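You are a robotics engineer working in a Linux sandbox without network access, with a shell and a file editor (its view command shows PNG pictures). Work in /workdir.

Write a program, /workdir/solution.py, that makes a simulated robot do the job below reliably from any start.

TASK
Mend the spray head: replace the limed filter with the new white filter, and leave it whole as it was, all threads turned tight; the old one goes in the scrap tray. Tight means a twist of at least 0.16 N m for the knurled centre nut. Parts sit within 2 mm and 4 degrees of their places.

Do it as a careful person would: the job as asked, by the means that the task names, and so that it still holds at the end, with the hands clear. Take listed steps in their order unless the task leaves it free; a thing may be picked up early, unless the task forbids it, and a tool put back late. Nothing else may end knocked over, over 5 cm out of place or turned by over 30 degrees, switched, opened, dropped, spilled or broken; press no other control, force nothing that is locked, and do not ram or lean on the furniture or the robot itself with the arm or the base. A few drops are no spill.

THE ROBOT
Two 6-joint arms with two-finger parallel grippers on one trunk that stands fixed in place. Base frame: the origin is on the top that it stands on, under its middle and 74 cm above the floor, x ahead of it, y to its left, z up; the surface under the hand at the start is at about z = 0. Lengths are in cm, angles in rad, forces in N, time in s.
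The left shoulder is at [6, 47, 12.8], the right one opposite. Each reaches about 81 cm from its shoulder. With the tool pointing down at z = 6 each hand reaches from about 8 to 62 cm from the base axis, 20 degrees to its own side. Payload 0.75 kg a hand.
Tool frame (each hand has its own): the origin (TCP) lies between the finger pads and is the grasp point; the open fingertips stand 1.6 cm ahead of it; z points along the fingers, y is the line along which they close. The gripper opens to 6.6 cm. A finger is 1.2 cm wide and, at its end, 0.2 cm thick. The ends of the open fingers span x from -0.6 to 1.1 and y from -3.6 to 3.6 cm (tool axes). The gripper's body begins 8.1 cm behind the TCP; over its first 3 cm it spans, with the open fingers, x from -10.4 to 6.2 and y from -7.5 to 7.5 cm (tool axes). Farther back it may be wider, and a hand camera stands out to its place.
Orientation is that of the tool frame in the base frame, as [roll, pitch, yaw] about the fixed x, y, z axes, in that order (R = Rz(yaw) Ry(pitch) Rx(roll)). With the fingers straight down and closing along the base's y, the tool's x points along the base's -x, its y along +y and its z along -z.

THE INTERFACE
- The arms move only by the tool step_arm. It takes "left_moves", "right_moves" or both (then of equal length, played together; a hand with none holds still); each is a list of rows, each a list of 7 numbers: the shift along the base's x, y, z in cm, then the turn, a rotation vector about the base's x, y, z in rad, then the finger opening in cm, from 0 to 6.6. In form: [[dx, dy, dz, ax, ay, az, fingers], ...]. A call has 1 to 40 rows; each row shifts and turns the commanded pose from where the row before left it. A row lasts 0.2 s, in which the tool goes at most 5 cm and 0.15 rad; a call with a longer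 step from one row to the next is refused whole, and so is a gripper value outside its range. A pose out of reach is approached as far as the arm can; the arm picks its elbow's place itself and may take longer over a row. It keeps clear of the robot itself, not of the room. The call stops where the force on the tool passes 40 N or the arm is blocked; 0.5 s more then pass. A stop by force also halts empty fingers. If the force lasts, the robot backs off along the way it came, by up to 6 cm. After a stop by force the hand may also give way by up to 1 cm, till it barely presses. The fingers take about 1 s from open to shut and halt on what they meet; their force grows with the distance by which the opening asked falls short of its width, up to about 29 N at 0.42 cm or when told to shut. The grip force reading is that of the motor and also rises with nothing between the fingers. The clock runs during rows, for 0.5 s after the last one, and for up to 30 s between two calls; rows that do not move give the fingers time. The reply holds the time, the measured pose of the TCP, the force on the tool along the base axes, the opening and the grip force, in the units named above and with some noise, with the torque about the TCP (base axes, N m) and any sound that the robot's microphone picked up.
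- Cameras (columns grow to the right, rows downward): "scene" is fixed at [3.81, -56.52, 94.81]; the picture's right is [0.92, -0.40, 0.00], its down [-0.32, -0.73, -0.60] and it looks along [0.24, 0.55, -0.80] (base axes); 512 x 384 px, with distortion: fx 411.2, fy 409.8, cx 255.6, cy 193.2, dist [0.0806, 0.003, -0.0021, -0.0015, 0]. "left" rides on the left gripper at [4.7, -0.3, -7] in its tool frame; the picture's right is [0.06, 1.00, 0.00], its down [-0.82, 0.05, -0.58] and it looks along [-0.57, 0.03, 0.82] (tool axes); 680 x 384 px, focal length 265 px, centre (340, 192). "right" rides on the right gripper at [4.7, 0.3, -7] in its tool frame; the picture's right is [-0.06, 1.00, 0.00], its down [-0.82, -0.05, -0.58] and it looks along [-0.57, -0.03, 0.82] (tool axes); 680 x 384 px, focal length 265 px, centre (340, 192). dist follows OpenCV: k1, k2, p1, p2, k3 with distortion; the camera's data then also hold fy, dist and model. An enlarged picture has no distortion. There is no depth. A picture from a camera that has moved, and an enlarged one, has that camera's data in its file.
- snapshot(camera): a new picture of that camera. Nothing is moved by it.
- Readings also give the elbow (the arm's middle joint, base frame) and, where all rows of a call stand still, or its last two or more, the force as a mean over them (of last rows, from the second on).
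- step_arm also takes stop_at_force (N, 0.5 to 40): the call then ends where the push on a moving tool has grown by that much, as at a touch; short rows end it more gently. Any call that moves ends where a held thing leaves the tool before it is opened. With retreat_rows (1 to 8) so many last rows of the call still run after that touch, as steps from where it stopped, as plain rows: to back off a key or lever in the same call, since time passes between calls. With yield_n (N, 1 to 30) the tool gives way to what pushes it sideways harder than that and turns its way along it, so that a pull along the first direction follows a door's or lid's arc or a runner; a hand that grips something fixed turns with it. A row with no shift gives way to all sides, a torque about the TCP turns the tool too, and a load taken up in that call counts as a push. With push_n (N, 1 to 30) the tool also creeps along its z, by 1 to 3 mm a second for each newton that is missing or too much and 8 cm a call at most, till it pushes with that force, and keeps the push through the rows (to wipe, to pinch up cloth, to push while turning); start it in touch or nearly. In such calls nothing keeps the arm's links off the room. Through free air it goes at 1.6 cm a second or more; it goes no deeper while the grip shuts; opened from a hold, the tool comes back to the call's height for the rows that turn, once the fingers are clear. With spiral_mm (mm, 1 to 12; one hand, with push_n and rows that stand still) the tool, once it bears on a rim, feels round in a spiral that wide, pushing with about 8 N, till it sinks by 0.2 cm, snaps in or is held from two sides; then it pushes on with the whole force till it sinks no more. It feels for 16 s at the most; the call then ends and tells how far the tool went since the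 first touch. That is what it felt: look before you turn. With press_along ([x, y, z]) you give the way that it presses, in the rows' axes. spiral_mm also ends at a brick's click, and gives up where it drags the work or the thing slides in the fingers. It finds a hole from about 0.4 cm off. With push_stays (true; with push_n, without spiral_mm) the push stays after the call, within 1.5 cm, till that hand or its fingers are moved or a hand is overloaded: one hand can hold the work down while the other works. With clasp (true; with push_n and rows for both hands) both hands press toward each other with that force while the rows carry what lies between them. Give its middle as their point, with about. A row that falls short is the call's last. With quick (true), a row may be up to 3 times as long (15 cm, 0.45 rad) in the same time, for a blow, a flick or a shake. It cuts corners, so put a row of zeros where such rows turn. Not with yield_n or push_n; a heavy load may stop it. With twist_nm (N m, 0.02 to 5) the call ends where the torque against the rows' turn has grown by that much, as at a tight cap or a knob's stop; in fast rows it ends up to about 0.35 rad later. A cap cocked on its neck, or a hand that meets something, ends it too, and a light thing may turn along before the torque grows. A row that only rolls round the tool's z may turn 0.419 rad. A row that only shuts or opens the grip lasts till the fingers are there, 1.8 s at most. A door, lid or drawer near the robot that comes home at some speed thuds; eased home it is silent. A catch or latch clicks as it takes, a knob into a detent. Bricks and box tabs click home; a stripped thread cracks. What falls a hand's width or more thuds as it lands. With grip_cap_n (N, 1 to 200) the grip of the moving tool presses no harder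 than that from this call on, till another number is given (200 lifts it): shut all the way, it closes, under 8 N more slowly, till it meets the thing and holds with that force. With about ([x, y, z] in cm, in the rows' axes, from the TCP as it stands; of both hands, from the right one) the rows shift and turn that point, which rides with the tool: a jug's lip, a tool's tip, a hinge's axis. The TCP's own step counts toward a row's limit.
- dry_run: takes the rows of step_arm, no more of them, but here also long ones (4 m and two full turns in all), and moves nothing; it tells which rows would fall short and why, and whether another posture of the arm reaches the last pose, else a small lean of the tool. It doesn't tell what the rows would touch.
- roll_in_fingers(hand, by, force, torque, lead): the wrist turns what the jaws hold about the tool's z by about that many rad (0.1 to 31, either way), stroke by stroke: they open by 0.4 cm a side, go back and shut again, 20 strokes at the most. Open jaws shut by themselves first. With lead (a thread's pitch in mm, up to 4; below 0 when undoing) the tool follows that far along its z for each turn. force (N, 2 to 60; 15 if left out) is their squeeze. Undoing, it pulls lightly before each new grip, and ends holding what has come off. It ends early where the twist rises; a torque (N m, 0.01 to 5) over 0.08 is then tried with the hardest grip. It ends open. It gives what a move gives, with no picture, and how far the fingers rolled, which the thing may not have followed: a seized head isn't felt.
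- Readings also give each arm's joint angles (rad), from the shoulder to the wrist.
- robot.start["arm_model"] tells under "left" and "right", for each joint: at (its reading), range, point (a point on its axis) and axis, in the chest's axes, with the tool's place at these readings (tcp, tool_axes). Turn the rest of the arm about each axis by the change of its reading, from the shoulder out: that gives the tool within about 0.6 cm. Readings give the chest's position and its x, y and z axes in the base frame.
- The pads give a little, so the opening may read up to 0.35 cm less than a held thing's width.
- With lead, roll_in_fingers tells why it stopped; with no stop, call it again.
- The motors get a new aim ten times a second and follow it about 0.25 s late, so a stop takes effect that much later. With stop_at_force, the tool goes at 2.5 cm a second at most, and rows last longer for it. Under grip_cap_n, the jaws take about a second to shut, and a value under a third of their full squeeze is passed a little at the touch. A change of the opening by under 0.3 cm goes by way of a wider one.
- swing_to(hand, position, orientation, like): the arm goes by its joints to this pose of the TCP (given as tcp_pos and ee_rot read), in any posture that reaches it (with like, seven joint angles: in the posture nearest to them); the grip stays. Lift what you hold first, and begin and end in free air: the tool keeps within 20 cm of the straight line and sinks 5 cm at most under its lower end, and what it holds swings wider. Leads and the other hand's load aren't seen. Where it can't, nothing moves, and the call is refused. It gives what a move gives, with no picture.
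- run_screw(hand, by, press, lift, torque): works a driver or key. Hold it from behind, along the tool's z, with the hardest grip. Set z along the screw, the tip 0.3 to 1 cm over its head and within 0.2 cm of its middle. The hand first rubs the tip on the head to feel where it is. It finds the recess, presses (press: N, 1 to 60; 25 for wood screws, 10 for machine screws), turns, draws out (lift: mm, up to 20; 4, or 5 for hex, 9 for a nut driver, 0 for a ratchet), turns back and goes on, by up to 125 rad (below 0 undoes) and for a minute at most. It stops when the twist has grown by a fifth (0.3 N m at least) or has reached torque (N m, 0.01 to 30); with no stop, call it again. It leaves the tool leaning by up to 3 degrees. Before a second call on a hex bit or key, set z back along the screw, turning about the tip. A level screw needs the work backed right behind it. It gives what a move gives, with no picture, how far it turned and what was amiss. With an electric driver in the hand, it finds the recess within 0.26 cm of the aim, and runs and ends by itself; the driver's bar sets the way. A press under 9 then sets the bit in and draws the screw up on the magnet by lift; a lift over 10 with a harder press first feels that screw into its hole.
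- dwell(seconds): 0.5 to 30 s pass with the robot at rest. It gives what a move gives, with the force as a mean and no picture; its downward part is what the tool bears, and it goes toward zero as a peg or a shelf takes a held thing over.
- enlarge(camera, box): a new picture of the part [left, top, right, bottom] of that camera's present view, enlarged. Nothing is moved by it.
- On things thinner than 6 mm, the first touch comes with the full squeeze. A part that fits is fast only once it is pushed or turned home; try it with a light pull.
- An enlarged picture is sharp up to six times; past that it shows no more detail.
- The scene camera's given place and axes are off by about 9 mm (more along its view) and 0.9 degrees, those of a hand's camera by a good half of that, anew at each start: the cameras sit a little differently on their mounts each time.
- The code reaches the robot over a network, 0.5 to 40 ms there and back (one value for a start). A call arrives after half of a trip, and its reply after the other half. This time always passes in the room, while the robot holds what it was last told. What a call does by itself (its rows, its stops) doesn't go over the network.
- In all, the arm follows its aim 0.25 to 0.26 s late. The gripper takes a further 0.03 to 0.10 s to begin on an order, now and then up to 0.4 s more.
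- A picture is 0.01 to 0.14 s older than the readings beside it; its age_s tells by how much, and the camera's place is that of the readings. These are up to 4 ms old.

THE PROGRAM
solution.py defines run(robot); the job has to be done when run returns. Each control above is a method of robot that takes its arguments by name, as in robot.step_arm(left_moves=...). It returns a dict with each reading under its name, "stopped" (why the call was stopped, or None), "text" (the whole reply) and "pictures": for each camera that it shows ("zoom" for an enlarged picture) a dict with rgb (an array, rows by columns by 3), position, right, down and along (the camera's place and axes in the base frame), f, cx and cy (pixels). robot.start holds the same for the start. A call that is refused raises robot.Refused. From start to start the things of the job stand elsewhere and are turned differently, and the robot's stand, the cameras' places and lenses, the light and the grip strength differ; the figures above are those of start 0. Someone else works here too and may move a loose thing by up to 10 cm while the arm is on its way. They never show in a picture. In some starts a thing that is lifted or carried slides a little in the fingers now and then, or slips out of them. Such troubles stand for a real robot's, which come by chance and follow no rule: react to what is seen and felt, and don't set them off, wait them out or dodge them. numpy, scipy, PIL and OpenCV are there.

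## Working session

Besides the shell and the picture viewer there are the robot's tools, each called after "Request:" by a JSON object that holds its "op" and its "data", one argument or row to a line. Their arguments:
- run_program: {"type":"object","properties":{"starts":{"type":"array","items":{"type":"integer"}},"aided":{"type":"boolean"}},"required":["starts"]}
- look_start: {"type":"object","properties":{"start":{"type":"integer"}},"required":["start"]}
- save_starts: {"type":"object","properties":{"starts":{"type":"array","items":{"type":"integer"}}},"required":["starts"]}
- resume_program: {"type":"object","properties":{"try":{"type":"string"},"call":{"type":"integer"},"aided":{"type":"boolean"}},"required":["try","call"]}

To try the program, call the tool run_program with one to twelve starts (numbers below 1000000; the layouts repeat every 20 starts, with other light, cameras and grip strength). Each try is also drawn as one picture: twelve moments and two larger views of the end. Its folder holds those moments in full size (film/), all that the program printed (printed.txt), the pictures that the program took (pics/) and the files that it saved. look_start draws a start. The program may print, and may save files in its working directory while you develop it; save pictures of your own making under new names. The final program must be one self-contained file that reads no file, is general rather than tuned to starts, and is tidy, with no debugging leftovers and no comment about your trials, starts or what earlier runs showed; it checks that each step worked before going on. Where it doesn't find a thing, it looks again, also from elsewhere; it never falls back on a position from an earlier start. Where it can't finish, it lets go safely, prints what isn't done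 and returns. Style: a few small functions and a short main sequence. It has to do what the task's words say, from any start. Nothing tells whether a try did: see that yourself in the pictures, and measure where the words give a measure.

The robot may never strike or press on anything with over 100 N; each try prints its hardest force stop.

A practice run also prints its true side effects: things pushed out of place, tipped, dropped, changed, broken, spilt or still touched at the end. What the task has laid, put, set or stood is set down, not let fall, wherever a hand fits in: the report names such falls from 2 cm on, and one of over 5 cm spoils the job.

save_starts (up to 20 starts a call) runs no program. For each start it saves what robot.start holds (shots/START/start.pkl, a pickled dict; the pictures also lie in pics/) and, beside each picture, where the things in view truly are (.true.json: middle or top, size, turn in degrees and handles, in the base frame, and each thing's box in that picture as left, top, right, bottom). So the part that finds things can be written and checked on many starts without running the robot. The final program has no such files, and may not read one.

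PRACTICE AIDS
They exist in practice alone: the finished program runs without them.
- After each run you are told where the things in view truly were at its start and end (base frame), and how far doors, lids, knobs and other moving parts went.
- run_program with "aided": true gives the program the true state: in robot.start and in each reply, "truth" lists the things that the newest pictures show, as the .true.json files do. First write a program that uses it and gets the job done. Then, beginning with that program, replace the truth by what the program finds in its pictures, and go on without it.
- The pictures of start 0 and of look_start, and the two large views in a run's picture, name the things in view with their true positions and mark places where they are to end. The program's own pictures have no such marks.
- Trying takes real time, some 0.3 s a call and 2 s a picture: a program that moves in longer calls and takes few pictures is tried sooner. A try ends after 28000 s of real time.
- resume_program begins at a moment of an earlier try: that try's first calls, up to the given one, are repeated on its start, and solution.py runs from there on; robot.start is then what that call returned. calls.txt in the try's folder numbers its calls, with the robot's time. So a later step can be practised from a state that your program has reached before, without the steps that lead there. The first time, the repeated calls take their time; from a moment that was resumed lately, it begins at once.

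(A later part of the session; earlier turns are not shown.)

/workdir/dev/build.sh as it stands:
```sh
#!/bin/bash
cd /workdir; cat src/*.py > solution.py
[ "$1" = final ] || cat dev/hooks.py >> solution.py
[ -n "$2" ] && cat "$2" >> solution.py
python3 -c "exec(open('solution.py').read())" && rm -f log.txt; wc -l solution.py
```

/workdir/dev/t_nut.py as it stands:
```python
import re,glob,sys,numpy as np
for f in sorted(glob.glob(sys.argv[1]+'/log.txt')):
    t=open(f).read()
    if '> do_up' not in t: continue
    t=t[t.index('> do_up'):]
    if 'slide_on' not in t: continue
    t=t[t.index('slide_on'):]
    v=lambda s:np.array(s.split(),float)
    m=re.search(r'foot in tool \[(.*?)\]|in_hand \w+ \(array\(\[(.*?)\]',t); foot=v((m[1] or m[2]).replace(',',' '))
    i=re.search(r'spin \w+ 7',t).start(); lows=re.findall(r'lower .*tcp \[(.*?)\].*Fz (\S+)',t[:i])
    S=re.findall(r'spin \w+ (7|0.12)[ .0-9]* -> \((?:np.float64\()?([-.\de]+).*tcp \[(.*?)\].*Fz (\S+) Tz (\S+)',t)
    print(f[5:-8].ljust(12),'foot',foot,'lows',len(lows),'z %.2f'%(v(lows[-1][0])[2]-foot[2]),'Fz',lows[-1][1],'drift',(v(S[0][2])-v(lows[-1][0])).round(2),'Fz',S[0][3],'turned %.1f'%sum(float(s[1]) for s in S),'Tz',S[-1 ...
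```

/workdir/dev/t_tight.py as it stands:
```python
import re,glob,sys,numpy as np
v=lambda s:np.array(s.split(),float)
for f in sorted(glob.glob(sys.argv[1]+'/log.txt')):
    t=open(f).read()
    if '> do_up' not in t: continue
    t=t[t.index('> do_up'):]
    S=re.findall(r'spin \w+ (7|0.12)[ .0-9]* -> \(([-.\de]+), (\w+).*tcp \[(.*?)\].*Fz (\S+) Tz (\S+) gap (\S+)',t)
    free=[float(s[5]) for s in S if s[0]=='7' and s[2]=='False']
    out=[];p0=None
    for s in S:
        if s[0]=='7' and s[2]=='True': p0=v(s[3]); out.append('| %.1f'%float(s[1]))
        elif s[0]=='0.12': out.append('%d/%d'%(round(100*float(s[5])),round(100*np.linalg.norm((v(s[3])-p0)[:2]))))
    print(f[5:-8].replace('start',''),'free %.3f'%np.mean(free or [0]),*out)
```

Request:
{"op": "run_program", "data": {
  "starts": [219,220,222,223,224,225,226,227,228,229,230,231]
}}

```text
start 219: the program ran to its end; ended at 462 s after 386 calls; force stops 0; side effects: none; picture: runs/039_start219/film.png
truly, at the start (base frame, cm): white filter middle [12.4, 5.7, 1.3], turned 18.0 degrees; chrome shell middle [30.8, 19.0, 9.3], turned -90.0 degrees; spray rose middle [30.8, 19.0, 11.1], turned -90.0 degrees; knurled centre nut middle [30.8, 19.0, 12.5], turned -90.0 degrees; scrap tray top [25.5, -1.4, 0.4], turned -124.0 degrees; leaflet middle [52.9, 14.3, 13.3], turned -86.0 degrees
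truly, at the end (base frame, cm): chrome shell middle [30.8, 18.9, 9.3], turned -91.0 degrees; spray rose middle [30.7, 19.0, 11.1], turned -84.0 degrees; knurled centre nut middle [30.8, 19.0, 12.5], turned -25.0 degrees; limed filter middle [25.4, -1.5, 1.7], turned -90.0 degrees; scrap tray top [25.5, -1.4, 0.4], turned -124.0 degrees; leaflet middle [52.9, 14.3, 13.3], turned -86.0 degrees
 462.5 #386 PRINT The spray head is mended.
 462.5 #386 END cpu 37

start 220: the program ran to its end; ended at 524 s after 432 calls; force stops 0; side effects: none; picture: runs/039_start220/film.png
truly, at the start (base frame, cm): white filter middle [30.4, 3.5, 1.3], turned -171.0 degrees; chrome shell middle [30.8, 19.0, 9.3], turned -90.0 degrees; spray rose middle [30.8, 19.0, 11.1], turned -90.0 degrees; knurled centre nut middle [30.8, 19.0, 12.5], turned -90.0 degrees; scrap tray top [21.0, -8.6, 0.4], turned -115.0 degrees; leaflet middle [59.9, 22.5, 13.3], turned -83.0 degrees; scrap tray middle [21.0, -8.6, 1.5], turned -115.0 degrees
truly, at the end (base frame, cm): white filter middle [30.9, 19.0, 9.1], turned -170.0 degrees; chrome shell middle [30.8, 19.0, 9.3], turned -91.0 degrees; spray rose middle [30.8, 19.0, 11.1], turned -92.0 degrees; knurled centre nut middle [30.8, 19.0, 12.5], turned -1.0 degrees; limed filter middle [20.5, -8.6, 1.7], turned -33.0 degrees; scrap tray top [21.0, -8.6, 0.4], turned -115.0 degrees; leaflet middle [59.9, 22.5, 13.3], turned -83.0 degrees
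 524.1 #432 PRINT The spray head is mended.
 524.1 #432 END cpu 41

start 222: the program ran to its end; ended at 553 s after 458 calls; force stops 0; side effects: none; picture: runs/039_start222/film.png
truly, at the start (base frame, cm): white filter middle [22.2, -10.2, 1.3], turned 72.0 degrees; chrome shell middle [20.8, 4.0, 9.3], turned -90.0 degrees; spray rose middle [20.8, 4.0, 11.1], turned -90.0 degrees; knurled centre nut middle [20.8, 4.0, 12.5], turned -90.0 degrees; scrap tray top [8.2, -14.7, 0.4], turned 114.0 degrees; leaflet middle [48.0, -2.1, 13.3], turned -100.0 degrees; scrap tray middle [8.2, -14.7, 1.5], turned 114.0 degrees
truly, at the end (base frame, cm): white filter middle [20.8, 3.9, 9.1], turned 73.0 degrees; chrome shell middle [20.8, 3.9, 9.3], turned -91.0 degrees; spray rose middle [20.8, 4.0, 11.1], turned -91.0 degrees; knurled centre nut middle [20.8, 4.0, 12.5], turned -16.0 degrees; limed filter middle [8.3, -14.9, 1.7], turned -90.0 degrees; scrap tray top [8.2, -14.7, 0.4], turned 114.0 degrees; descaler carton middle [51.8, 61.0, 3.0], turned -85.0 degrees
 553.4 #458 PRINT The spray head is mended.
 553.4 #458 END cpu 43

start 223: the program ran to its end; ended at 541 s after 450 calls; force stops 0; side effects: none; picture: runs/039_start223/film.png
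truly, at the start (base frame, cm): white filter middle [11.1, 3.9, 1.3], turned -155.0 degrees; chrome shell middle [20.8, 4.0, 9.3], turned -90.0 degrees; spray rose middle [20.8, 4.0, 11.1], turned -90.0 degrees; knurled centre nut middle [20.8, 4.0, 12.5], turned -90.0 degrees; scrap tray top [21.1, -19.4, 0.4], turned 19.0 degrees; leaflet middle [41.6, 3.9, 13.3], turned -90.0 degrees; scrap tray middle [21.1, -19.4, 1.5], turned 19.0 degrees
truly, at the end (base frame, cm): chrome shell middle [20.8, 4.1, 9.3], turned -91.0 degrees; spray rose middle [20.8, 4.1, 11.1], turned -91.0 degrees; knurled centre nut middle [20.8, 4.0, 12.5], turned -20.0 degrees; limed filter middle [20.6, -19.4, 1.7], turned -90.0 degrees; scrap tray top [21.1, -19.3, 0.4], turned 19.0 degrees; descaler carton middle [51.8, 61.0, 3.0], turned -85.0 degrees; scrap tray middle [21.1, -19.3, 1.5], turned 19.0 degrees
 323.5 #263 PRINT Trouble: the shell is not where it was.
 541.0 #450 PRINT The spray head is mended.
 541.0 #450 END cpu 47

start 224: the program ran to its end; ended at 447 s after 382 calls; force stops 0; side effects: none; picture: runs/039_start224/film.png
truly, at the start (base frame, cm): white filter middle [9.2, 7.6, 1.3], turned 3.0 degrees; chrome shell middle [30.8, 14.0, 9.3], turned -90.0 degrees; spray rose middle [30.8, 14.0, 11.1], turned -90.0 degrees; knurled centre nut middle [30.8, 14.0, 12.5], turned -90.0 degrees; scrap tray top [31.4, 0.7, 0.4], turned -78.0 degrees; leaflet middle [55.1, 17.3, 13.3], turned -87.0 degrees; scrap tray middle [31.4, 0.7, 1.5], turned -78.0 degrees
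truly, at the end (base frame, cm): chrome shell middle [30.9, 14.0, 9.3], turned -90.0 degrees; spray rose middle [30.8, 13.9, 11.1], turned -91.0 degrees; knurled centre nut middle [30.8, 14.0, 12.5], turned -7.0 degrees; limed filter middle [31.1, 0.5, 1.7], turned -90.0 degrees; scrap tray top [31.4, 0.7, 0.4], turned -78.0 degrees; leaflet middle [55.1, 17.3, 13.3], turned -87.0 degrees
 447.1 #382 PRINT The spray head is mended.
 447.1 #382 END cpu 38

start 225: the program ran to its end; ended at 576 s after 476 calls; force stops 0; side effects: none; picture: runs/039_start225/film.png
truly, at the start (base frame, cm): white filter middle [23.0, -16.5, 1.3], turned 166.0 degrees; chrome shell middle [20.8, 4.0, 9.3], turned -90.0 degrees; spray rose middle [20.8, 4.0, 11.1], turned -90.0 degrees; knurled centre nut middle [20.8, 4.0, 12.5], turned -90.0 degrees; scrap tray top [18.1, -28.9, 0.4], turned -88.0 degrees; scrap tray middle [18.1, -28.9, 1.5], turned -88.0 degrees; leaflet middle [44.1, -8.4, 13.3], turned -98.0 degrees; descaler carton middle [51.8, 61.0, 3.0], turned -85.0 degrees
truly, at the end (base frame, cm): chrome shell middle [20.8, 4.1, 9.3], turned -91.0 degrees; spray rose middle [20.8, 4.1, 11.1], turned -92.0 degrees; knurled centre nut middle [20.8, 4.0, 12.5], turned -14.0 degrees; limed filter middle [18.3, -29.0, 1.7], turned -90.0 degrees; scrap tray top [18.1, -28.9, 0.4], turned -88.0 degrees; scrap tray middle [18.1, -28.9, 1.5], turned -88.0 degrees; descaler carton middle [51.8, 61.0, 3.0], turned -85.0 degrees
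 576.1 #476 PRINT The spray head is mended.
 576.1 #476 END cpu 46

start 226: the program ran to its end; ended at 545 s after 453 calls; force stops 0; side effects: none; picture: runs/039_start226/film.png
truly, at the start (base frame, cm): white filter middle [16.3, 8.1, 1.3], turned 126.0 degrees; chrome shell middle [25.8, 19.0, 9.3], turned -90.0 degrees; spray rose middle [25.8, 19.0, 11.1], turned -90.0 degrees; knurled centre nut middle [25.8, 19.0, 12.5], turned -90.0 degrees; scrap tray top [18.4, -8.0, 0.4], turned -75.0 degrees; leaflet middle [51.3, 27.7, 13.3], turned -84.0 degrees
truly, at the end (base frame, cm): chrome shell middle [25.8, 19.0, 9.3], turned -96.0 degrees; spray rose middle [25.8, 18.9, 11.1], turned -91.0 degrees; knurled centre nut middle [25.8, 19.0, 12.5], turned -11.0 degrees; limed filter middle [17.8, -7.7, 1.7], turned -104.0 degrees; scrap tray top [18.4, -7.9, 0.4], turned -75.0 degrees; leaflet middle [51.3, 27.7, 13.3], turned -84.0 degrees
 326.6 #271 PRINT Trouble: the shell is not where it was.
 545.1 #453 PRINT The spray head is mended.
 545.1 #453 END cpu 46

start 227: the program ran to its end; ended at 577 s after 466 calls; force stops 0; side effects: none; picture: runs/039_start227/film.png
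truly, at the start (base frame, cm): white filter middle [3.3, -12.5, 1.3], turned -73.0 degrees; chrome shell middle [15.8, 14.0, 9.3], turned -90.0 degrees; spray rose middle [15.8, 14.0, 11.1], turned -90.0 degrees; knurled centre nut middle [15.8, 14.0, 12.5], turned -90.0 degrees; scrap tray top [19.5, -17.0, 0.4], turned -86.0 degrees; leaflet middle [38.7, 15.3, 13.3], turned -107.0 degrees; scrap tray middle [19.5, -17.0, 1.5], turned -86.0 degrees
truly, at the end (base frame, cm): chrome shell middle [15.8, 14.1, 9.3], turned -91.0 degrees; spray rose middle [15.7, 14.0, 11.1], turned -91.0 degrees; knurled centre nut middle [15.8, 14.0, 12.5], turned -16.0 degrees; limed filter middle [19.0, -16.8, 1.7], turned -66.0 degrees; scrap tray top [19.5, -16.9, 0.4], turned -86.0 degrees; leaflet middle [38.7, 15.3, 13.3], turned -107.0 degrees; descaler carton middle [46.8, 71.0, 3.0], turned -85.0 degrees; scrap tray middle [19.5, -16.9, 1.5], turned -86.0 degrees
 577.1 #466 PRINT The spray head is mended.
 577.1 #466 END cpu 44

start 228: the program ran to its end; ended at 528 s after 442 calls; force stops 0; side effects: none; picture: runs/039_start228/film.png
truly, at the start (base frame, cm): white filter middle [33.8, 17.1, 1.3], turned -125.0 degrees; chrome shell middle [30.8, 4.0, 9.3], turned -90.0 degrees; spray rose middle [30.8, 4.0, 11.1], turned -90.0 degrees; knurled centre nut middle [30.8, 4.0, 12.5], turned -90.0 degrees; scrap tray top [26.9, -19.3, 0.4], turned -112.0 degrees; scrap tray middle [26.9, -19.3, 1.5], turned -112.0 degrees; leaflet middle [53.7, 3.1, 13.3], turned -95.0 degrees
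truly, at the end (base frame, cm): white filter middle [30.8, 4.0, 9.1], turned -125.0 degrees; chrome shell middle [30.7, 3.9, 9.3], turned -91.0 degrees; spray rose middle [30.8, 3.9, 11.1], turned -92.0 degrees; knurled centre nut middle [30.8, 4.0, 12.5], turned -38.0 degrees; limed filter middle [26.3, -19.0, 1.7], turned -61.0 degrees; scrap tray top [26.9, -19.3, 0.4], turned -112.0 degrees; scrap tray middle [26.9, -19.3, 1.5], turned -112.0 degrees; descaler carton middle [61.8, 61.0, 3.0], turned -85.0 degrees
 528.4 #442 PRINT The spray head is mended.
 528.4 #442 END cpu 40

start 229: the program ran to its end; ended at 520 s after 425 calls; force stops 0; side effects: none; picture: runs/039_start229/film.png
truly, at the start (base frame, cm): white filter middle [17.6, 1.1, 1.3], turned 15.0 degrees; chrome shell middle [20.8, 9.0, 9.3], turned -90.0 degrees; spray rose middle [20.8, 9.0, 11.1], turned -90.0 degrees; knurled centre nut middle [20.8, 9.0, 12.5], turned -90.0 degrees; scrap tray top [18.1, -9.8, 0.4], turned 163.0 degrees; leaflet middle [47.9, 5.3, 13.3], turned -94.0 degrees; scrap tray middle [18.1, -9.8, 1.5], turned 163.0 degrees
truly, at the end (base frame, cm): chrome shell middle [20.8, 9.1, 9.3], turned -91.0 degrees; spray rose middle [20.8, 9.0, 11.1], turned -91.0 degrees; knurled centre nut middle [20.8, 9.0, 12.5], turned -12.0 degrees; limed filter middle [17.7, -9.3, 1.7], turned -91.0 degrees; scrap tray top [18.2, -9.8, 0.4], turned 163.0 degrees; descaler carton middle [51.8, 66.0, 3.0], turned -85.0 degrees
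 520.4 #425 PRINT The spray head is mended.
 520.4 #425 END cpu 43

start 230: the program ran to its end; ended at 514 s after 426 calls; force stops 0; side effects: none; picture: runs/039_start230/film.png
truly, at the start (base frame, cm): white filter middle [32.9, 21.6, 1.3], turned -18.0 degrees; chrome shell middle [20.8, 14.0, 9.3], turned -90.0 degrees; spray rose middle [20.8, 14.0, 11.1], turned -90.0 degrees; knurled centre nut middle [20.8, 14.0, 12.5], turned -90.0 degrees; scrap tray top [20.9, -7.1, 0.4], turned -82.0 degrees; leaflet middle [50.0, 21.9, 13.3], turned -90.0 degrees
truly, at the end (base frame, cm): white filter middle [20.9, 14.0, 9.1], turned -18.0 degrees; chrome shell middle [20.7, 14.0, 9.3], turned -91.0 degrees; spray rose middle [20.8, 13.9, 11.1], turned -91.0 degrees; knurled centre nut middle [20.8, 14.0, 12.5], turned -4.0 degrees; limed filter middle [20.9, -7.1, 1.7], turned -90.0 degrees; scrap tray top [20.9, -7.1, 0.4], turned -82.0 degrees; leaflet middle [50.0, 21.9, 13.3], turned -90.0 degrees; descaler carton middle [51.8, 71.0, 3.0], turned -85.0 degrees
 514.5 #426 PRINT The spray head is mended.
 514.5 #426 END cpu 41

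start 231: the program ran to its end; ended at 524 s after 422 calls; force stops 0; side effects: none; picture: runs/039_start231/film.png
truly, at the start (base frame, cm): white filter middle [13.2, 17.2, 1.3], turned 15.0 degrees; chrome shell middle [20.8, 9.0, 9.3], turned -90.0 degrees; spray rose middle [20.8, 9.0, 11.1], turned -90.0 degrees; knurled centre nut middle [20.8, 9.0, 12.5], turned -90.0 degrees; scrap tray top [23.4, -20.5, 0.4], turned -51.0 degrees; leaflet middle [40.9, 20.9, 13.3], turned -86.0 degrees; scrap tray middle [23.4, -20.5, 1.5], turned -51.0 degrees
truly, at the end (base frame, cm): chrome shell middle [20.9, 9.1, 9.3], turned -91.0 degrees; spray rose middle [20.8, 9.0, 11.1], turned -92.0 degrees; knurled centre nut middle [20.8, 9.0, 12.5], turned -16.0 degrees; limed filter middle [22.7, -20.5, 1.7], turned -91.0 degrees; scrap tray top [23.4, -20.5, 0.4], turned -51.0 degrees; leaflet middle [40.9, 20.9, 13.3], turned -86.0 degrees; scrap tray middle [23.4, -20.5, 1.5], turned -51.0 degrees; descaler carton middle [51.8, 66.0, 3.0], turned -85.0 degrees
 524.4 #422 PRINT The spray head is mended.
 524.4 #422 END cpu 41
```

```bash
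cd /workdir; python3 dev/t_tight.py 'runs/039_*' | cut -c1-170; python3 dev/t_nut.py 'runs/039_*'; cat dev/x_drop.py
```

```text
039_219 free 0.027 | 3.8 21/0 21/1 24/2 27/2 31/3
039_220 free 0.035 | 3.8 17/1 29/1 25/3 24/6 29/7 33/10
039_222 free 0.040 | 3.9 28/1 27/3 33/8
039_223 free 0.007 | 3.9 22/1 28/1 29/2 36/3
039_224 free 0.053 | 3.7 22/0 20/1 26/3 24/5 33/8 33/10
039_225 free 0.037 | 4.0 27/1 26/2 33/8
039_226 free 0.033 | 4.0 24/0 26/0 25/3 30/4 34/4
039_227 free 0.040 | 3.7 24/1 22/2 26/6 28/7 33/9
039_228 free 0.020 | 3.8 19/1 23/1 24/1 25/2 33/6
039_229 free 0.035 | 3.7 21/1 24/2 31/4 26/5 34/7
039_230 free 0.033 | 3.8 27/1 27/2 26/4 34/9
039_231 free 0.025 | 3.7 25/1 26/1 27/1 29/2 31/3
039_start219 foot [0.1  0.02 1.62] lows 1 z 12.86 Fz 15.2 drift [-0.07 -0.02 -0.78] Fz 6.3 turned 38.4 Tz 0.31
039_start220 foot [ 0.27 -0.03  1.62] lows 1 z 12.45 Fz 16.5 drift [-0.05 -0.08 -0.28] Fz 7.3 turned 38.5 Tz 0.33
039_start222 foot [0.11 0.   1.65] lows 1 z 12.58 Fz 11.1 drift [ 0.   -0.02 -0.12] Fz 4.2 turned 38.3 Tz 0.33
039_start223 foot [ 0.24 -0.07  1.81] lows 1 z 12.51 Fz 15.0 drift [-0.13 -0.07 -0.16] Fz 12.7 turned 38.4 Tz 0.36
039_start224 foot [0.18 0.   1.92] lows 1 z 12.63 Fz 13.2 drift [-0.01 -0.03 -0.33] Fz 9.2 turned 38.5 Tz 0.33
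039_start225 foot [ 0.14 -0.07  1.62] lows 1 z 12.54 Fz 15.5 drift [-0.05 -0.03 -0.12] Fz 7.9 turned 38.4 Tz 0.33
039_start226 foot [ 0.27 -0.07  1.42] lows 1 z 12.64 Fz 8.1 drift [-0.06 -0.1  -0.15] Fz 11.0 turned 38.5 Tz 0.34
039_start227 foot [-0.03 -0.01  1.91] lows 1 z 13.02 Fz 15.1 drift [-0.2  -0.06 -0.65] Fz 4.3 turned 38.3 Tz 0.33
039_start228 foot [ 0.24 -0.06  1.73] lows 1 z 12.55 Fz 8.8 drift [-0.08 -0.09 -0.15] Fz 11.8 turned 38.4 Tz 0.33
039_start229 foot [ 0.07 -0.01  1.51] lows 1 z 12.92 Fz 15.7 drift [ 0.01  0.07 -0.57] Fz 5.9 turned 38.2 Tz 0.34
039_start230 foot [ 0.12 -0.06  1.74] lows 1 z 12.51 Fz 10.9 drift [-0.07 -0.04 -0.15] Fz 10.7 turned 38.3 Tz 0.34
039_start231 foot [ 0.43 -0.03  1.26] lows 1 z 12.73 Fz 10.1 drift [-0.08 -0.1  -0.22] Fz 3.7 turned 38.3 Tz 0.31

_rng = np.random.default_rng()
_dropped = []
_WHO = list(_rng.choice(['nut', 'nut', 'nut', 'new filter', 'new filter', 'limed filter', 'shell', 'rose'], 3))
_pick = pick
def pick(bench, arm, part):
    _pick(bench, arm, part)
    if part.name in _WHO and _dropped.count(part.name) < _WHO.count(part.name) and _rng.random() < 0.7:
        _dropped.append(part.name)
        for _ in range(200):
            place = bench.head + np.r_[_rng.uniform(-18, 18, 2), 0]
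            if 25 < apart(place, arm.shoulder) < 50 and place[0] > 10 and bench.room(at(place, 4), part) > 3 and bench.before_leaflet(place) > 10: break
        yaw = arm.heading(place) + 1.0
        arm.travel(place, yaw)
        tilt = _rng.uniform(0.2, 1.0) * (0.4 if part is bench.rose else 1)
        arm.move(at(place, CARRY - 2), down(yaw, -tilt))
        arm.open()
        arm.move(at(place, CARRY), down(yaw))
        part.foot = at(place, 0)
        raise Stuck(f'INJECTED drop of the {part.name} at {place} tilt {tilt:.1f}')
```

```bash
cd /workdir && cp -r src src_bak_039; for r in 038_start211 038_start201 038_start212 039_start219; do echo $r; grep -E "best_yaw left (shell|rose)|plan_grip left (shell|rose)|> fit|feel_in|> set_down" runs/$r/log.txt | cut -c1-130 | awk '{$2="";print}' | grep -v -E "\] (6.6|6.1|6.16) .*[0-9]\)$" | head -24; done | cut -c1-120
```

```text
038_start211
113.0  > set_down left [23.5 22. 0. ]
130.3  plan_grip left rose (0.0, 6.6, 2.3)
131.9  plan_grip left rose (0.0, 6.6, 2.3)
143.9  > set_down left [14.5 -5. 0. ]
143.9  best_yaw left rose [14.5 -5. 2.3] 6.36 (0.0, 3.6597344792593702)
160.1  plan_grip left shell (0.0, 6.6, 2.7)
162.6  plan_grip left shell (0.0, 6.6, 2.7)
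178.1  > set_down left [25. 29.5 0. ]
178.1  best_yaw left shell [25. 29.5 2.7] 6.3 (-0.9, 2.6999999999999997)
207.4  > set_down left [22. -3.5 0. ]
258.6  > set_down right [ 22.93 -20.68 0.4 ]
271.7  > fit new filter
317.8  > fit shell
317.8  plan_grip left shell (-0.9, 6.6, 2.7)
323.0  plan_grip left shell (-0.9, 6.6, 2.7)
370.2  feel_in left -> None tcp [21.63 8.63 10.2 ] tilt [-0.3 -0.4] Fz 5.7 Tz 0.01 gap 5.16 q6 1.24
374.4  > fit rose
374.4  plan_grip left rose (0.0, 6.6, 2.3)
380.3  plan_grip left rose (0.0, 6.6, 2.3)
038_start201
122.4  > set_down left [20.5 13. 0. ]
139.5  plan_grip left rose (0.0, 6.6, 2.3)
141.1  plan_grip left rose (0.0, 6.6, 2.3)
152.3  > set_down left [11.5 13. 0. ]
152.3  best_yaw left rose [11.5 13. 2.3] 6.36 (0.0, 4.199999999999999)
167.9  plan_grip left shell (0.0, 6.6, 2.7)
169.7  plan_grip left shell (0.0, 6.6, 2.7)
184.8  > set_down left [20.5 22. 0. ]
184.8  best_yaw left shell [20.5 22. 2.7] 6.3 (0.0, 3.0841155136167875)
215.8  > set_down left [13. 5.5 0. ]
269.4  > set_down right [ 14.67 -26.61 0.4 ]
283.9  > fit new filter
329.0  > fit shell
329.0  plan_grip left shell (0.0, 6.6, 2.7)
333.7  plan_grip left shell (0.0, 6.6, 2.7)
370.2  > fit rose
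370.2  plan_grip left rose (0.0, 6.6, 2.3)
374.9  plan_grip left rose (0.0, 6.6, 2.3)
038_start212
114.5  > set_down left [10. 17.5 0. ]
130.1  plan_grip left rose (0.0, 6.6, 2.3)
131.7  plan_grip left rose (0.0, 6.6, 2.3)
141.8  > set_down left [20.5 23.5 0. ]
141.8  best_yaw left rose [20.5 23.5 2.3] 6.36 (0.0, 3.1055875296686812)
155.7  plan_grip left shell (0.0, 6.6, 2.7)
157.4  plan_grip left shell (0.0, 6.6, 2.7)
169.7  > set_down left [26.5 32.5 0. ]
169.7  best_yaw left shell [26.5 32.5 2.7] 6.3 (0.0, 2.107805104783881)
198.9  > set_down left [28. -0.5 0. ]
249.1  > set_down right [ 12.15 -12.83 0.4 ]
262.4  > fit new filter
308.4  > fit shell
308.4  plan_grip left shell (0.0, 6.6, 2.7)
313.8  plan_grip left shell (0.0, 6.6, 2.7)
347.7  > fit rose
347.7  plan_grip left rose (0.0, 6.6, 2.3)
352.7  plan_grip left rose (0.0, 6.6, 2.3)
420.2  feel_in left -> None tcp [19.58 8.76 14.19] tilt [-1. -1.4] Fz 1.1 Tz -0.03 gap 2.52 q6 2.80
039_start219
105.3  > set_down left [19. 14.5 0. ]
123.0  plan_grip left rose (0.0, 6.6, 2.3)
124.5  plan_grip left rose (0.0, 6.6, 2.3)
134.7  > set_down left [17.5 23.5 0. ]
134.7  best_yaw left rose [17.5 23.5 2.3] 6.36 (0.30000000000000004, 3.0836074768455943)
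149.4  plan_grip left shell (0.0, 6.6, 2.7)
151.0  plan_grip left shell (0.0, 6.6, 2.7)
163.4  > set_down left [31. 34. 0.]
163.4  best_yaw left shell [31. 34. 2.7] 6.3 (0.0, 3.3)
193.7  > set_down left [25.8 -1.62 0.4 ]
207.9  > fit new filter
249.6  > fit shell
249.6  plan_grip left shell (0.0, 6.6, 2.7)
254.6  plan_grip left shell (0.0, 6.6, 2.7)
290.7  > fit rose
290.7  plan_grip left rose (0.30000000000000004, 6.6, 2.3)
295.3  plan_grip left rose (0.30000000000000004, 6.6, 2.3)
363.9  feel_in left -> None tcp [31.13 19. 13.81] tilt [ 0.3 -0.1] Fz 4.8 Tz -0.06 gap 2.51 q6 2.84
```

```bash
cd /workdir && for r in 038_start211 038_start201; do echo $r; awk '/> fit shell/{p=1} /> fit rose/{p=0} p' runs/$r/log.txt | grep -v -E "best_yaw|plan_grip|way_out" | sed -E 's/err None tilt None.*//; s/ +/ /g' | cut -c1-170 | tail -32; done
```

```text
038_start211
 334.3 #272 grip left shell -> None tcp [25.42 29.38 2.63] tilt [-0.2 -0.1] Fz 0.2 Tz 0.04 gap 5.28 q6 -0.11
 335.6 #273 move left [25.42 29.38 4.63] 0.7 err [ 0.05 -0.05 -0.31] rot [ 0.4 0.5 -0.2] Fz -5.6 gap 5.28
 337.4 #274 move left [25.42 29.38 18.5 ] 2.5 err [-0.28 0.1 0.06] rot [-0.1 0.2 -0.1] Fz -3.3 gap 5.27
 340.3 #276 move left [21.15 8.65 18.5 ] err [ 0.33 -0.07 -0.14] rot [-0.1 -0. -0. ] Fz -2.2 gap 5.27
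 340.3 #276 > slide_on left 7.8
 340.3 #277 face v045_shell [ 0.23 0.01 -0.1 ] share 0.99 lean [ 0.3 -0.3] off guess [-0.04 0.01 0. ] 
 340.3 #277 upright left -0.0006940212650569118 shell tilt [0. 0.] foot in tool [ 0.34 -0.01 2.59] bias [ 0.11 0.02 -0.31] foot [21.14 8.57 15.76] Fz -2.2
 341.6 #278 move left [21.49 8.66 17.09] 2.5 err [-0.06 -0.25 0.18] rot [-0. -0. 0.1] Fz 2.1 gap 5.25
 342.4 #279 move left [21.49 8.66 17.09] 2.5 err [ 0.15 -0. -0.31] rot [0.2 0.1 0.1] Fz 1.0 gap 5.25
 343.1 #280 move left [21.49 8.66 17.09] 2.5 err [0.08 0.03 0.03] rot [-0.2 -0.1 -0.1] Fz -3.3 gap 5.25
 344.1 #281 move left [21.49 8.66 16.19] 2.5 err [-0.27 -0.11 0.18] rot [-0.1 -0.2 -0.1] Fz 2.6 gap 5.25
 344.8 #282 move left [21.49 8.66 16.19] 2.5 err [-0.02 -0.04 -0.1 ] rot [ 0.1 0.1 -0.2] Fz 1.6 gap 5.25
 345.8 #283 move left [21.49 8.66 15.55] 0.4 err [ 0. 0.07 -0.01] rot [ 0. 0.2 -0. ] Fz 2.6 gap 5.25
 346.7 #284 move left [21.49 8.66 14.99] 0.4 err [-0.07 -0.01 -0.06] rot [ 0. -0. 0.1] Fz 2.0 gap 5.25
 347.7 #285 move left [21.49 8.66 14.38] 0.4 err [-0. 0.08 -0.01] rot [ 0.1 -0.1 0.3] Fz 2.6 gap 5.25
 348.6 #286 move left [21.49 8.66 13.82] 0.4 err [0.07 0.03 0.02] rot [ 0. -0.1 0. ] Fz 2.0 gap 5.25
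 349.6 #287 move left [21.49 8.66 13.29] 0.4 err [ 0.07 -0.04 0.05] rot [-0.1 0. -0.1] Fz 1.3 gap 5.25
 350.5 #288 move left [21.49 8.66 12.79] 0.4 err [-0.01 0.05 -0.05] rot [0. 0.1 0. ] Fz 2.3 gap 5.25
 351.5 #289 move left [21.49 8.66 12.19] 0.4 err [ 0.02 -0.04 -0. ] rot [-0. 0.1 0. ] Fz 2.2 gap 5.25
 352.4 #290 move left [21.49 8.66 11.64] 0.4 err [ 0.02 -0.01 0.05] rot [ 0. -0.1 0.1] Fz 1.4 gap 5.25
 353.4 #291 move left [21.49 8.66 11.15] 0.4 err [-0.08 -0.07 -0.03] rot [-0. 0.1 -0.4] Fz 3.1 gap 5.25
 354.3 #292 move left [21.49 8.66 10.56] 0.4 err [-0.26 0.01 0.11] rot [-0.1 0.1 -0.2] Fz 12.0 gap 5.25
 354.3 #292 lower left [21.49 8.66 9.79] -> True tcp [21.23 8.67 10.67] tilt [-0.1 -0.1] Fz 12.0 Tz 0.08 gap 5.25 q6 1.24
 354.3 #293 face v046_shell [ 0.43 0.02 -0.11] share 0.86 lean [-8.1 -1.2] off guess [ 0.16 0.02 -0.01] 
 354.3 #293 upright left -0.0006940212650569118 shell tilt [-8.1 0. ] foot in tool [0.17 0.01 2.57] bias [ 0.11 0.02 -0.31] foot [20.7 8.67 8.15] Fz 12.0
 370.2 #294 STOPPED stopped in row 2 (left hand): it sank and bears again, or is held from two sides; the commanded pose is now the measured one
 370.2 #294 feel_in left -> None tcp [21.63 8.63 10.2 ] tilt [-0.3 -0.4] Fz 5.7 Tz 0.01 gap 5.16 q6 1.24
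 370.2 #295 face v047_shell [ 0.32 -0.02 -0.3 ] share 0.92 lean [0.1 0.7] off guess [ 0.05 -0.02 -0.2 ] 
 370.2 #295 upright left -0.0006940212650569118 shell tilt [0. 0.] foot in tool [ 0.43 -0.04 2.39] bias [ 0.11 0.02 -0.31] foot [21.2 8.6 7.81] Fz 5.7
 372.8 #297 open left 6.5 -> None tcp [21.77 8.64 10.43] tilt [-0. -1.2] Fz -1.2 Tz 0.0 gap 6.56 q6 1.24
 374.4 #298 move left [21.15 8.65 16. ] 1.5 err [ 0.16 -0.23 0.74] rot [-1.1 -0.5 -0.1] Fz -3.5 gap 6.56
 374.4 #299 face v048_shell [21.17 8.6 10.66] share 0.83 lean [ 0.3 -0.9] off guess [ 0.02 -0.05 -0.14] 
038_start201
 340.0 #274 move left [20.73 21.98 4.16] 0.4 err [ 0.1 -0.06 0.06] rot [-0.1 0.1 -0.1] Fz 4.0 gap 6.56
 340.9 #275 move left [20.73 21.98 3.68] 0.4 err [ 0.04 0.08 -0.11] rot [ 0.2 -0.2 0.4] Fz 2.4 gap 6.56
 341.9 #276 move left [20.73 21.98 3.02] 0.4 err [ 0.01 -0.03 0.03] rot [-0.1 -0.2 -0. ] Fz 3.4 gap 6.56
 342.8 #277 move left [20.73 21.98 2.49] 0.4 err [ 0.05 0.03 -0.09] rot [-0.1 0.3 -0.3] Fz 1.9 gap 6.56
 342.8 #277 lower left [20.73 21.98 2.45] -> False tcp [20.78 22.01 2.4 ] tilt [-0.3 -0.1] Fz 1.9 Tz 0.0 gap 6.56 q6 1.01
 345.1 #279 grip left shell -> None tcp [20.8 22. 2.4] tilt [-0.4 -0.1] Fz 0.3 Tz -0.03 gap 5.12 q6 1.01
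 346.5 #280 move left [20.8 22. 4.4] 0.7 err [ 0.01 0.05 -0.26] rot [0.4 0.1 0.3] Fz -4.6 gap 5.12
 348.2 #281 move left [20.8 22. 18.5] 2.5 err [-0.01 0.06 -0.3 ] rot [0.2 0.1 0.1] Fz -2.7 gap 5.12
 351.1 #283 move left [20.72 -0.58 18.5 ] err [-0.03 0.26 -0.03] rot [-0.1 -0.1 0.1] Fz -2.8 gap 5.1
 351.1 #283 > slide_on left 7.8
 351.1 #284 face v050_shell [0.3 0.03 0.16] share 0.93 lean [ 0.3 -0.5] off guess [0.03 0.03 0.26] 
 351.1 #284 upright left 0.002591465572573343 shell tilt [0. 0.] foot in tool [0.25 0.01 3.02] bias [-0.05 0.02 -0.13] foot [20.45 -0.32 15.44] Fz -2.8
 352.5 #285 move left [20.97 -0.59 17.52] 2.5 err [-0.06 -0.04 -0.35] rot [ 0.4 0.1 -0.1] Fz 1.8 gap 5.1
 353.2 #286 move left [20.97 -0.59 17.52] 2.5 err [-0.01 -0.02 -0.18] rot [ 0.2 0. -0.1] Fz 2.1 gap 5.1
 353.9 #287 move left [20.97 -0.59 16.62] 2.5 err [0.01 0.02 0.09] rot [-0. -0.1 0.1] Fz 2.1 gap 5.1
 354.9 #288 move left [20.97 -0.59 16.16] 0.4 err [ 0.01 -0.06 0.24] rot [-0.2 -0.2 0. ] Fz 2.6 gap 5.1
 355.8 #289 move left [20.97 -0.59 15.86] 0.4 err [-0.01 0.02 -0.18] rot [-0.1 0.1 0. ] Fz 2.3 gap 5.1
 357.6 #290 move left [20.97 -0.59 15.13] 0.4 err [-0.02 0.02 0. ] rot [0.1 0.1 0.2] Fz 1.1 gap 5.1
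 358.5 #291 move left [20.97 -0.59 14.58] 0.4 err [-0.01 -0.03 0.17] rot [0.1 0.1 0.2] Fz 1.7 gap 5.1
 359.6 #292 move left [20.97 -0.59 14.2 ] 0.4 err [-0.01 0.01 -0.2 ] rot [0.1 0.1 0.2] Fz 1.8 gap 5.1
 360.6 #293 move left [20.97 -0.59 13.45] 0.4 err [ 0.02 -0.07 0.2 ] rot [-0.2 -0. 0.1] Fz 1.8 gap 5.1
 361.5 #294 move left [20.97 -0.59 13.1 ] 0.4 err [-0.02 0.04 -0.07] rot [-0. 0.1 -0. ] Fz 1.3 gap 5.1
 363.2 #295 move left [20.97 -0.59 12.48] 0.4 err [-0.01 -0. -0.1 ] rot [-0.1 0. -0.1] Fz 2.4 gap 5.1
 364.1 #296 move left [20.97 -0.59 11.83] 0.4 err [0.02 0. 0. ] rot [-0. 0. 0.] Fz 2.6 gap 5.1
 365.1 #297 move left [20.97 -0.59 11.28] 0.4 err [ 0.04 -0.04 -0.05] rot [-0.1 0. 0.1] Fz 1.8 gap 5.1
 366.0 #298 move left [20.97 -0.59 10.68] 0.4 err [ 0.03 -0.03 0.16] rot [-0.2 0. 0. ] Fz 12.3 gap 5.1
 366.0 #298 lower left [20.97 -0.59 10.22] -> True tcp [21. -0.63 10.84] tilt [-0. -0.2] Fz 12.3 Tz -0.04 gap 5.1 q6 1.26
 366.0 #299 face v051_shell [0.33 0.02 0.16] share 0.79 lean [-0.6 -0.3] off guess [0.06 0.02 0.26] 
 366.0 #299 upright left 0.002591465572573343 shell tilt [0. 0.] foot in tool [0.28 0. 3.02] bias [-0.05 0.02 -0.13] foot [20.72 -0.62 7.82] Fz 12.3
 368.7 #301 open left 6.5 -> None tcp [20.99 -0.6 10.87] tilt [-0. -0.1] Fz -0.6 Tz -0.03 gap 6.51 q6 1.26
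 370.2 #302 move left [20.72 -0.58 16. ] 1.5 err [-0.08 0.04 -0.21] rot [0.2 0.3 0.3] Fz -3.2 gap 6.51
 370.2 #303 face v052_shell [20.67 -0.56 10.82] share 0.88 lean [ 0. -0.5] off guess [-0.05 0.03 0.02] 
```

```bash
cd /workdir && dev/build.sh dev dev/x_drop.py
```

```text
1377 solution.py
```

Request:
{"op": "run_program", "data": {
  "starts": [140,142,145,146,148,150,153,156],
  "aided": true
}}

```text
start 140: the program ran to its end; ended at 616 s after 510 calls; force stops 0; side effects: none; picture: runs/040_start140/film.png
truly, at the start (base frame, cm): white filter middle [30.4, 3.5, 1.3], turned -171.0 degrees; chrome shell middle [30.8, 19.0, 9.3], turned -90.0 degrees; spray rose middle [30.8, 19.0, 11.1], turned -90.0 degrees; knurled centre nut middle [30.8, 19.0, 12.5], turned -90.0 degrees; scrap tray top [21.0, -8.6, 0.4], turned -115.0 degrees; leaflet middle [59.9, 22.5, 13.3], turned -83.0 degrees
truly, at the end (base frame, cm): 
 194.7 #149     SOUND heard: thud
 196.0 #150 PRINT Trouble: INJECTED drop of the limed filter at [19.48  2.27  0.  ] tilt 0.4.
 286.6 #224     SOUND heard: thud
 287.8 #225 PRINT Trouble: INJECTED drop of the new filter at [34.53 30.95  0.  ] tilt 0.3.
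 483.3 #410     SOUND heard: thud
 484.4 #411 PRINT Trouble: INJECTED drop of the nut at [25.65  2.52  0.  ] tilt 0.3.
 615.8 #510 PRINT The spray head is mended.
 615.8 #510 END cpu 68

start 142: the program ran to its end; ended at 805 s after 672 calls; force stops 0; side effects: none; picture: runs/040_start142/film.png
truly, at the start (base frame, cm): white filter middle [22.2, -10.2, 1.3], turned 72.0 degrees; chrome shell middle [20.8, 4.0, 9.3], turned -90.0 degrees; spray rose middle [20.8, 4.0, 11.1], turned -90.0 degrees; knurled centre nut middle [20.8, 4.0, 12.5], turned -90.0 degrees; scrap tray top [8.2, -14.7, 0.4], turned 114.0 degrees; leaflet middle [48.0, -2.1, 13.3], turned -100.0 degrees; scrap tray middle [8.2, -14.7, 1.5], turned 114.0 degrees
truly, at the end (base frame, cm): 
 292.4 #235     SOUND heard: thud
 294.5 #236 PRINT Trouble: INJECTED drop of the new filter at [21.96 -5.99  0.  ] tilt 0.9.
 465.7 #387     SOUND heard: thud
 466.6 #388 PRINT Trouble: INJECTED drop of the rose at [28.81 14.87  0.  ] tilt 0.3.
 524.3 #450     SOUND heard: thud
 525.9 #451 PRINT Trouble: INJECTED drop of the nut at [22.4  21.27  0.  ] tilt 0.5.
 622.4 #530 PRINT Trouble: the nut slid past the start of the thread, so it is being turned over.
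 805.3 #672 PRINT The spray head is mended.
 805.3 #672 END cpu 89

start 145: the program ran to its end; ended at 749 s after 626 calls; force stops 0; side effects: none; picture: runs/040_start145/film.png
truly, at the start (base frame, cm): white filter middle [23.0, -16.5, 1.3], turned 166.0 degrees; chrome shell middle [20.8, 4.0, 9.3], turned -90.0 degrees; spray rose middle [20.8, 4.0, 11.1], turned -90.0 degrees; knurled centre nut middle [20.8, 4.0, 12.5], turned -90.0 degrees; scrap tray top [18.1, -28.8, 0.4], turned -88.0 degrees; leaflet middle [44.1, -8.4, 13.3], turned -98.0 degrees; scrap tray middle [18.1, -28.8, 1.5], turned -88.0 degrees
truly, at the end (base frame, cm): chrome shell middle [20.9, 4.0, 9.3], turned -118.0 degrees; spray rose middle [20.8, 4.0, 11.1], turned -91.0 degrees; knurled centre nut middle [20.8, 4.0, 12.5], turned -44.0 degrees; limed filter middle [18.5, -29.3, 1.7], turned -90.0 degrees; scrap tray top [18.1, -28.8, 0.4], turned -88.0 degrees; scrap tray middle [18.1, -28.8, 1.5], turned -88.0 degrees; descaler carton middle [51.8, 61.0, 3.0], turned -85.0 degrees
 389.4 #333     SOUND heard: thud
 390.7 #334 PRINT Trouble: INJECTED drop of the shell at [10.09 -2.32  0.  ] tilt 0.4.
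 508.6 #455     SOUND heard: thud
 510.7 #456 PRINT Trouble: INJECTED drop of the nut at [16.37 22.26  0.  ] tilt 0.9.
 537.5 #484     SOUND heard: thud
 539.0 #485 PRINT Trouble: INJECTED drop of the nut at [10.53 13.78  0.  ] tilt 0.6.
 749.1 #626 PRINT The spray head is mended.
 749.1 #626 END cpu 72

start 146: the program ran to its end; ended at 624 s after 540 calls; force stops 1, the hardest at 40 N; side effects: none; picture: runs/040_start146/film.png
truly, at the start (base frame, cm): white filter middle [16.3, 8.1, 1.3], turned 126.0 degrees; chrome shell middle [25.8, 19.0, 9.3], turned -90.0 degrees; spray rose middle [25.8, 19.0, 11.1], turned -90.0 degrees; knurled centre nut middle [25.8, 19.0, 12.5], turned -90.0 degrees; scrap tray top [18.4, -8.0, 0.4], turned -75.0 degrees; leaflet middle [51.3, 27.7, 13.3], turned -84.0 degrees
truly, at the end (base frame, cm): chrome shell middle [25.9, 18.8, 9.6], turned -95.0 degrees; spray rose middle [25.8, 18.9, 11.8], turned -178.0 degrees; knurled centre nut middle [20.7, 20.0, 0.7], turned -79.0 degrees; limed filter middle [17.9, -8.1, 1.7], turned -78.0 degrees; scrap tray top [18.4, -7.9, 0.4], turned -75.0 degrees; leaflet middle [51.3, 27.7, 13.3], turned -84.0 degrees
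 129.1 #88        STOPPED stopped in row 4 (left hand): the held thing left the tool; the commanded pose is now the measured one
 129.1 #88  PRINT Trouble: the rose is not in the fingers.
 396.8 #333     SOUND heard: thud
 398.1 #334 PRINT Trouble: INJECTED drop of the rose at [11.21  2.6   0.  ] tilt 0.4.
 482.4 #400     SOUND heard: thud
 484.8 #401 PRINT Trouble: INJECTED drop of the nut at [18.16 20.52  0.  ] tilt 1.0.
 497.8 #418 PRINT Trouble: the fingers met something on their way to the nut.
 517.0 #437       STOPPED stopped in row 3 (left hand): the force on the tool passed its limit at 40 N (the readings are from after the stop); the commanded pose is now the measured one
 517.0 #437 PRINT Trouble: the left arm was stopped on its way.
 536.7 #459 PRINT Trouble: the left hand met something.
 556.7 #477 PRINT Trouble: the fingers did not close on the nut.
 576.0 #495 PRINT Trouble: the fingers did not close on the nut.
 594.9 #513 PRINT Trouble: the fingers did not close on the nut.
 614.1 #531 PRINT Trouble: the fingers did not close on the nut.
 624.3 #540 PRINT Not done: do the nut up tight; see that the limed filter is still in the tray.
 624.3 #540 END cpu 61

start 148: the program ran to its end; ended at 554 s after 453 calls; force stops 0; side effects: none; picture: runs/040_start148/film.png
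truly, at the start (base frame, cm): white filter middle [33.8, 17.1, 1.3], turned -125.0 degrees; chrome shell middle [30.8, 4.0, 9.3], turned -90.0 degrees; spray rose middle [30.8, 4.0, 11.1], turned -90.0 degrees; knurled centre nut middle [30.8, 4.0, 12.5], turned -90.0 degrees; scrap tray top [26.9, -19.3, 0.4], turned -112.0 degrees; scrap tray middle [26.9, -19.3, 1.5], turned -112.0 degrees; leaflet middle [53.7, 3.1, 13.3], turned -95.0 degrees
truly, at the end (base frame, cm): white filter middle [30.7, 4.0, 9.1], turned -125.0 degrees; chrome shell middle [30.8, 3.9, 9.3], turned -90.0 degrees; spray rose middle [30.8, 4.0, 11.1], turned -91.0 degrees; knurled centre nut middle [30.8, 4.0, 12.5], turned -8.0 degrees; limed filter middle [26.4, -19.9, 1.7], turned -61.0 degrees; scrap tray top [26.9, -19.3, 0.4], turned -112.0 degrees; scrap tray middle [26.9, -19.3, 1.5], turned -112.0 degrees; descaler carton middle [61.8, 61.0, 3.0], turned -85.0 degrees
 553.5 #453 PRINT The spray head is mended.
 553.5 #453 END cpu 46

start 150: the program ran to its end; ended at 641 s after 530 calls; force stops 0; side effects: none; picture: runs/040_start150/film.png
truly, at the start (base frame, cm): white filter middle [32.9, 21.6, 1.3], turned -18.0 degrees; chrome shell middle [20.8, 14.0, 9.3], turned -90.0 degrees; spray rose middle [20.8, 14.0, 11.1], turned -90.0 degrees; knurled centre nut middle [20.8, 14.0, 12.5], turned -90.0 degrees; scrap tray top [20.9, -7.1, 0.4], turned -82.0 degrees; leaflet middle [50.0, 21.9, 13.3], turned -90.0 degrees
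truly, at the end (base frame, cm): white filter middle [20.7, 14.0, 9.1], turned 64.0 degrees; chrome shell middle [20.9, 14.0, 9.3], turned 92.0 degrees; spray rose middle [20.8, 14.0, 11.1], turned -91.0 degrees; knurled centre nut middle [20.8, 14.0, 12.5], turned -94.0 degrees; limed filter middle [20.0, -8.2, 1.7], turned -90.0 degrees; scrap tray top [20.9, -7.2, 0.4], turned -82.0 degrees; leaflet middle [50.0, 21.9, 13.3], turned -89.0 degrees; descaler carton middle [51.8, 71.0, 3.0], turned -85.0 degrees
 176.4 #133     SOUND heard: thud
 178.2 #134 PRINT Trouble: INJECTED drop of the shell at [28.73  3.03  0.  ] tilt 0.7.
 255.5 #204     SOUND heard: thud
 257.1 #205 PRINT Trouble: INJECTED drop of the new filter at [11.62  1.5   0.  ] tilt 0.6.
 467.7 #390 PRINT Trouble: the nut is not where it was.
 507.9 #427     SOUND heard: thud
 508.8 #428 PRINT Trouble: INJECTED drop of the nut at [25.72  3.15  0.  ] tilt 0.2.
 641.3 #530 PRINT The spray head is mended.
 641.3 #530 END cpu 70

start 153: the program ran to its end; ended at 772 s after 595 calls; force stops 0; side effects: none; picture: runs/040_start153/film.png
truly, at the start (base frame, cm): white filter middle [25.3, -7.4, 1.3], turned 170.0 degrees; chrome shell middle [30.8, 9.0, 9.3], turned -90.0 degrees; spray rose middle [30.8, 9.0, 11.1], turned -90.0 degrees; knurled centre nut middle [30.8, 9.0, 12.5], turned -90.0 degrees; scrap tray top [39.2, -11.4, 0.4], turned -16.0 degrees; scrap tray middle [39.2, -11.4, 1.5], turned -16.0 degrees; leaflet middle [60.3, 7.4, 13.3], turned -88.0 degrees
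truly, at the end (base frame, cm): white filter middle [30.8, 8.9, 9.1], turned 169.0 degrees; chrome shell middle [30.8, 9.0, 9.3], turned -131.0 degrees; spray rose middle [30.8, 8.9, 11.1], turned -92.0 degrees; knurled centre nut middle [30.8, 9.0, 12.5], turned 0.0 degrees; limed filter middle [38.5, -11.4, 1.7], turned 59.0 degrees; scrap tray top [39.2, -11.4, 0.4], turned -16.0 degrees
 290.4 #225     SOUND heard: thud
 292.1 #226 PRINT Trouble: INJECTED drop of the limed filter at [16.93 -5.53  0.  ] tilt 0.7.
 524.1 #405 PRINT Trouble: the shell is not where it was.
 772.1 #595 PRINT The spray head is mended.
 772.1 #595 END cpu 87

start 156: the program ran to its end; ended at 830 s after 599 calls; force stops 0; side effects: none; picture: runs/040_start156/film.png
truly, at the start (base frame, cm): white filter middle [28.2, -4.9, 1.3], turned 21.0 degrees; chrome shell middle [30.8, 14.0, 9.3], turned -90.0 degrees; spray rose middle [30.8, 14.0, 11.1], turned -90.0 degrees; knurled centre nut middle [30.8, 14.0, 12.5], turned -90.0 degrees; scrap tray top [24.7, -20.1, 0.4], turned -86.0 degrees; scrap tray middle [24.7, -20.1, 1.5], turned -86.0 degrees; leaflet middle [54.2, 17.6, 13.3], turned -74.0 degrees
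truly, at the end (base frame, cm): white filter middle [30.9, 14.0, 9.1], turned -26.0 degrees; chrome shell middle [38.5, 30.5, 2.6], turned -80.0 degrees; spray rose middle [17.3, 13.1, 0.7], turned -125.0 degrees; knurled centre nut middle [20.3, 22.0, 0.7], turned -86.0 degrees; limed filter middle [24.6, -20.4, 1.7], turned -91.0 degrees; scrap tray top [24.7, -20.1, 0.4], turned -86.0 degrees; scrap tray middle [24.7, -20.1, 1.5], turned -86.0 degrees; leaflet middle [54.2, 17.6, 13.3], turned -74.0 degrees
 320.3 #259     SOUND heard: thud
 321.5 #260 PRINT Trouble: INJECTED drop of the new filter at [19.83  6.67  0.  ] tilt 0.3.
 391.1 #333     SOUND heard: thud
 393.0 #334 PRINT Trouble: INJECTED drop of the shell at [28.   28.25  0.  ] tilt 0.8.
 420.3 #353 PRINT Trouble: the shell is not where it was.
 503.1 #398 PRINT Trouble: the shell is not where it was.
 575.8 #441 PRINT Trouble: the shell is not where it was.
 619.9 #468 PRINT Trouble: the shell is not where it was.
 695.7 #515 PRINT Trouble: the shell is not where it was.
 757.0 #554 PRINT Trouble: the shell is not where it was.
 820.5 #593 PRINT Trouble: the shell is not where it was.
 830.0 #599 PRINT Not done: fit the shell; fit the rose; do the nut up tight; see that the limed filter is still in the tray.
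 830.0 #599 END cpu 185
```

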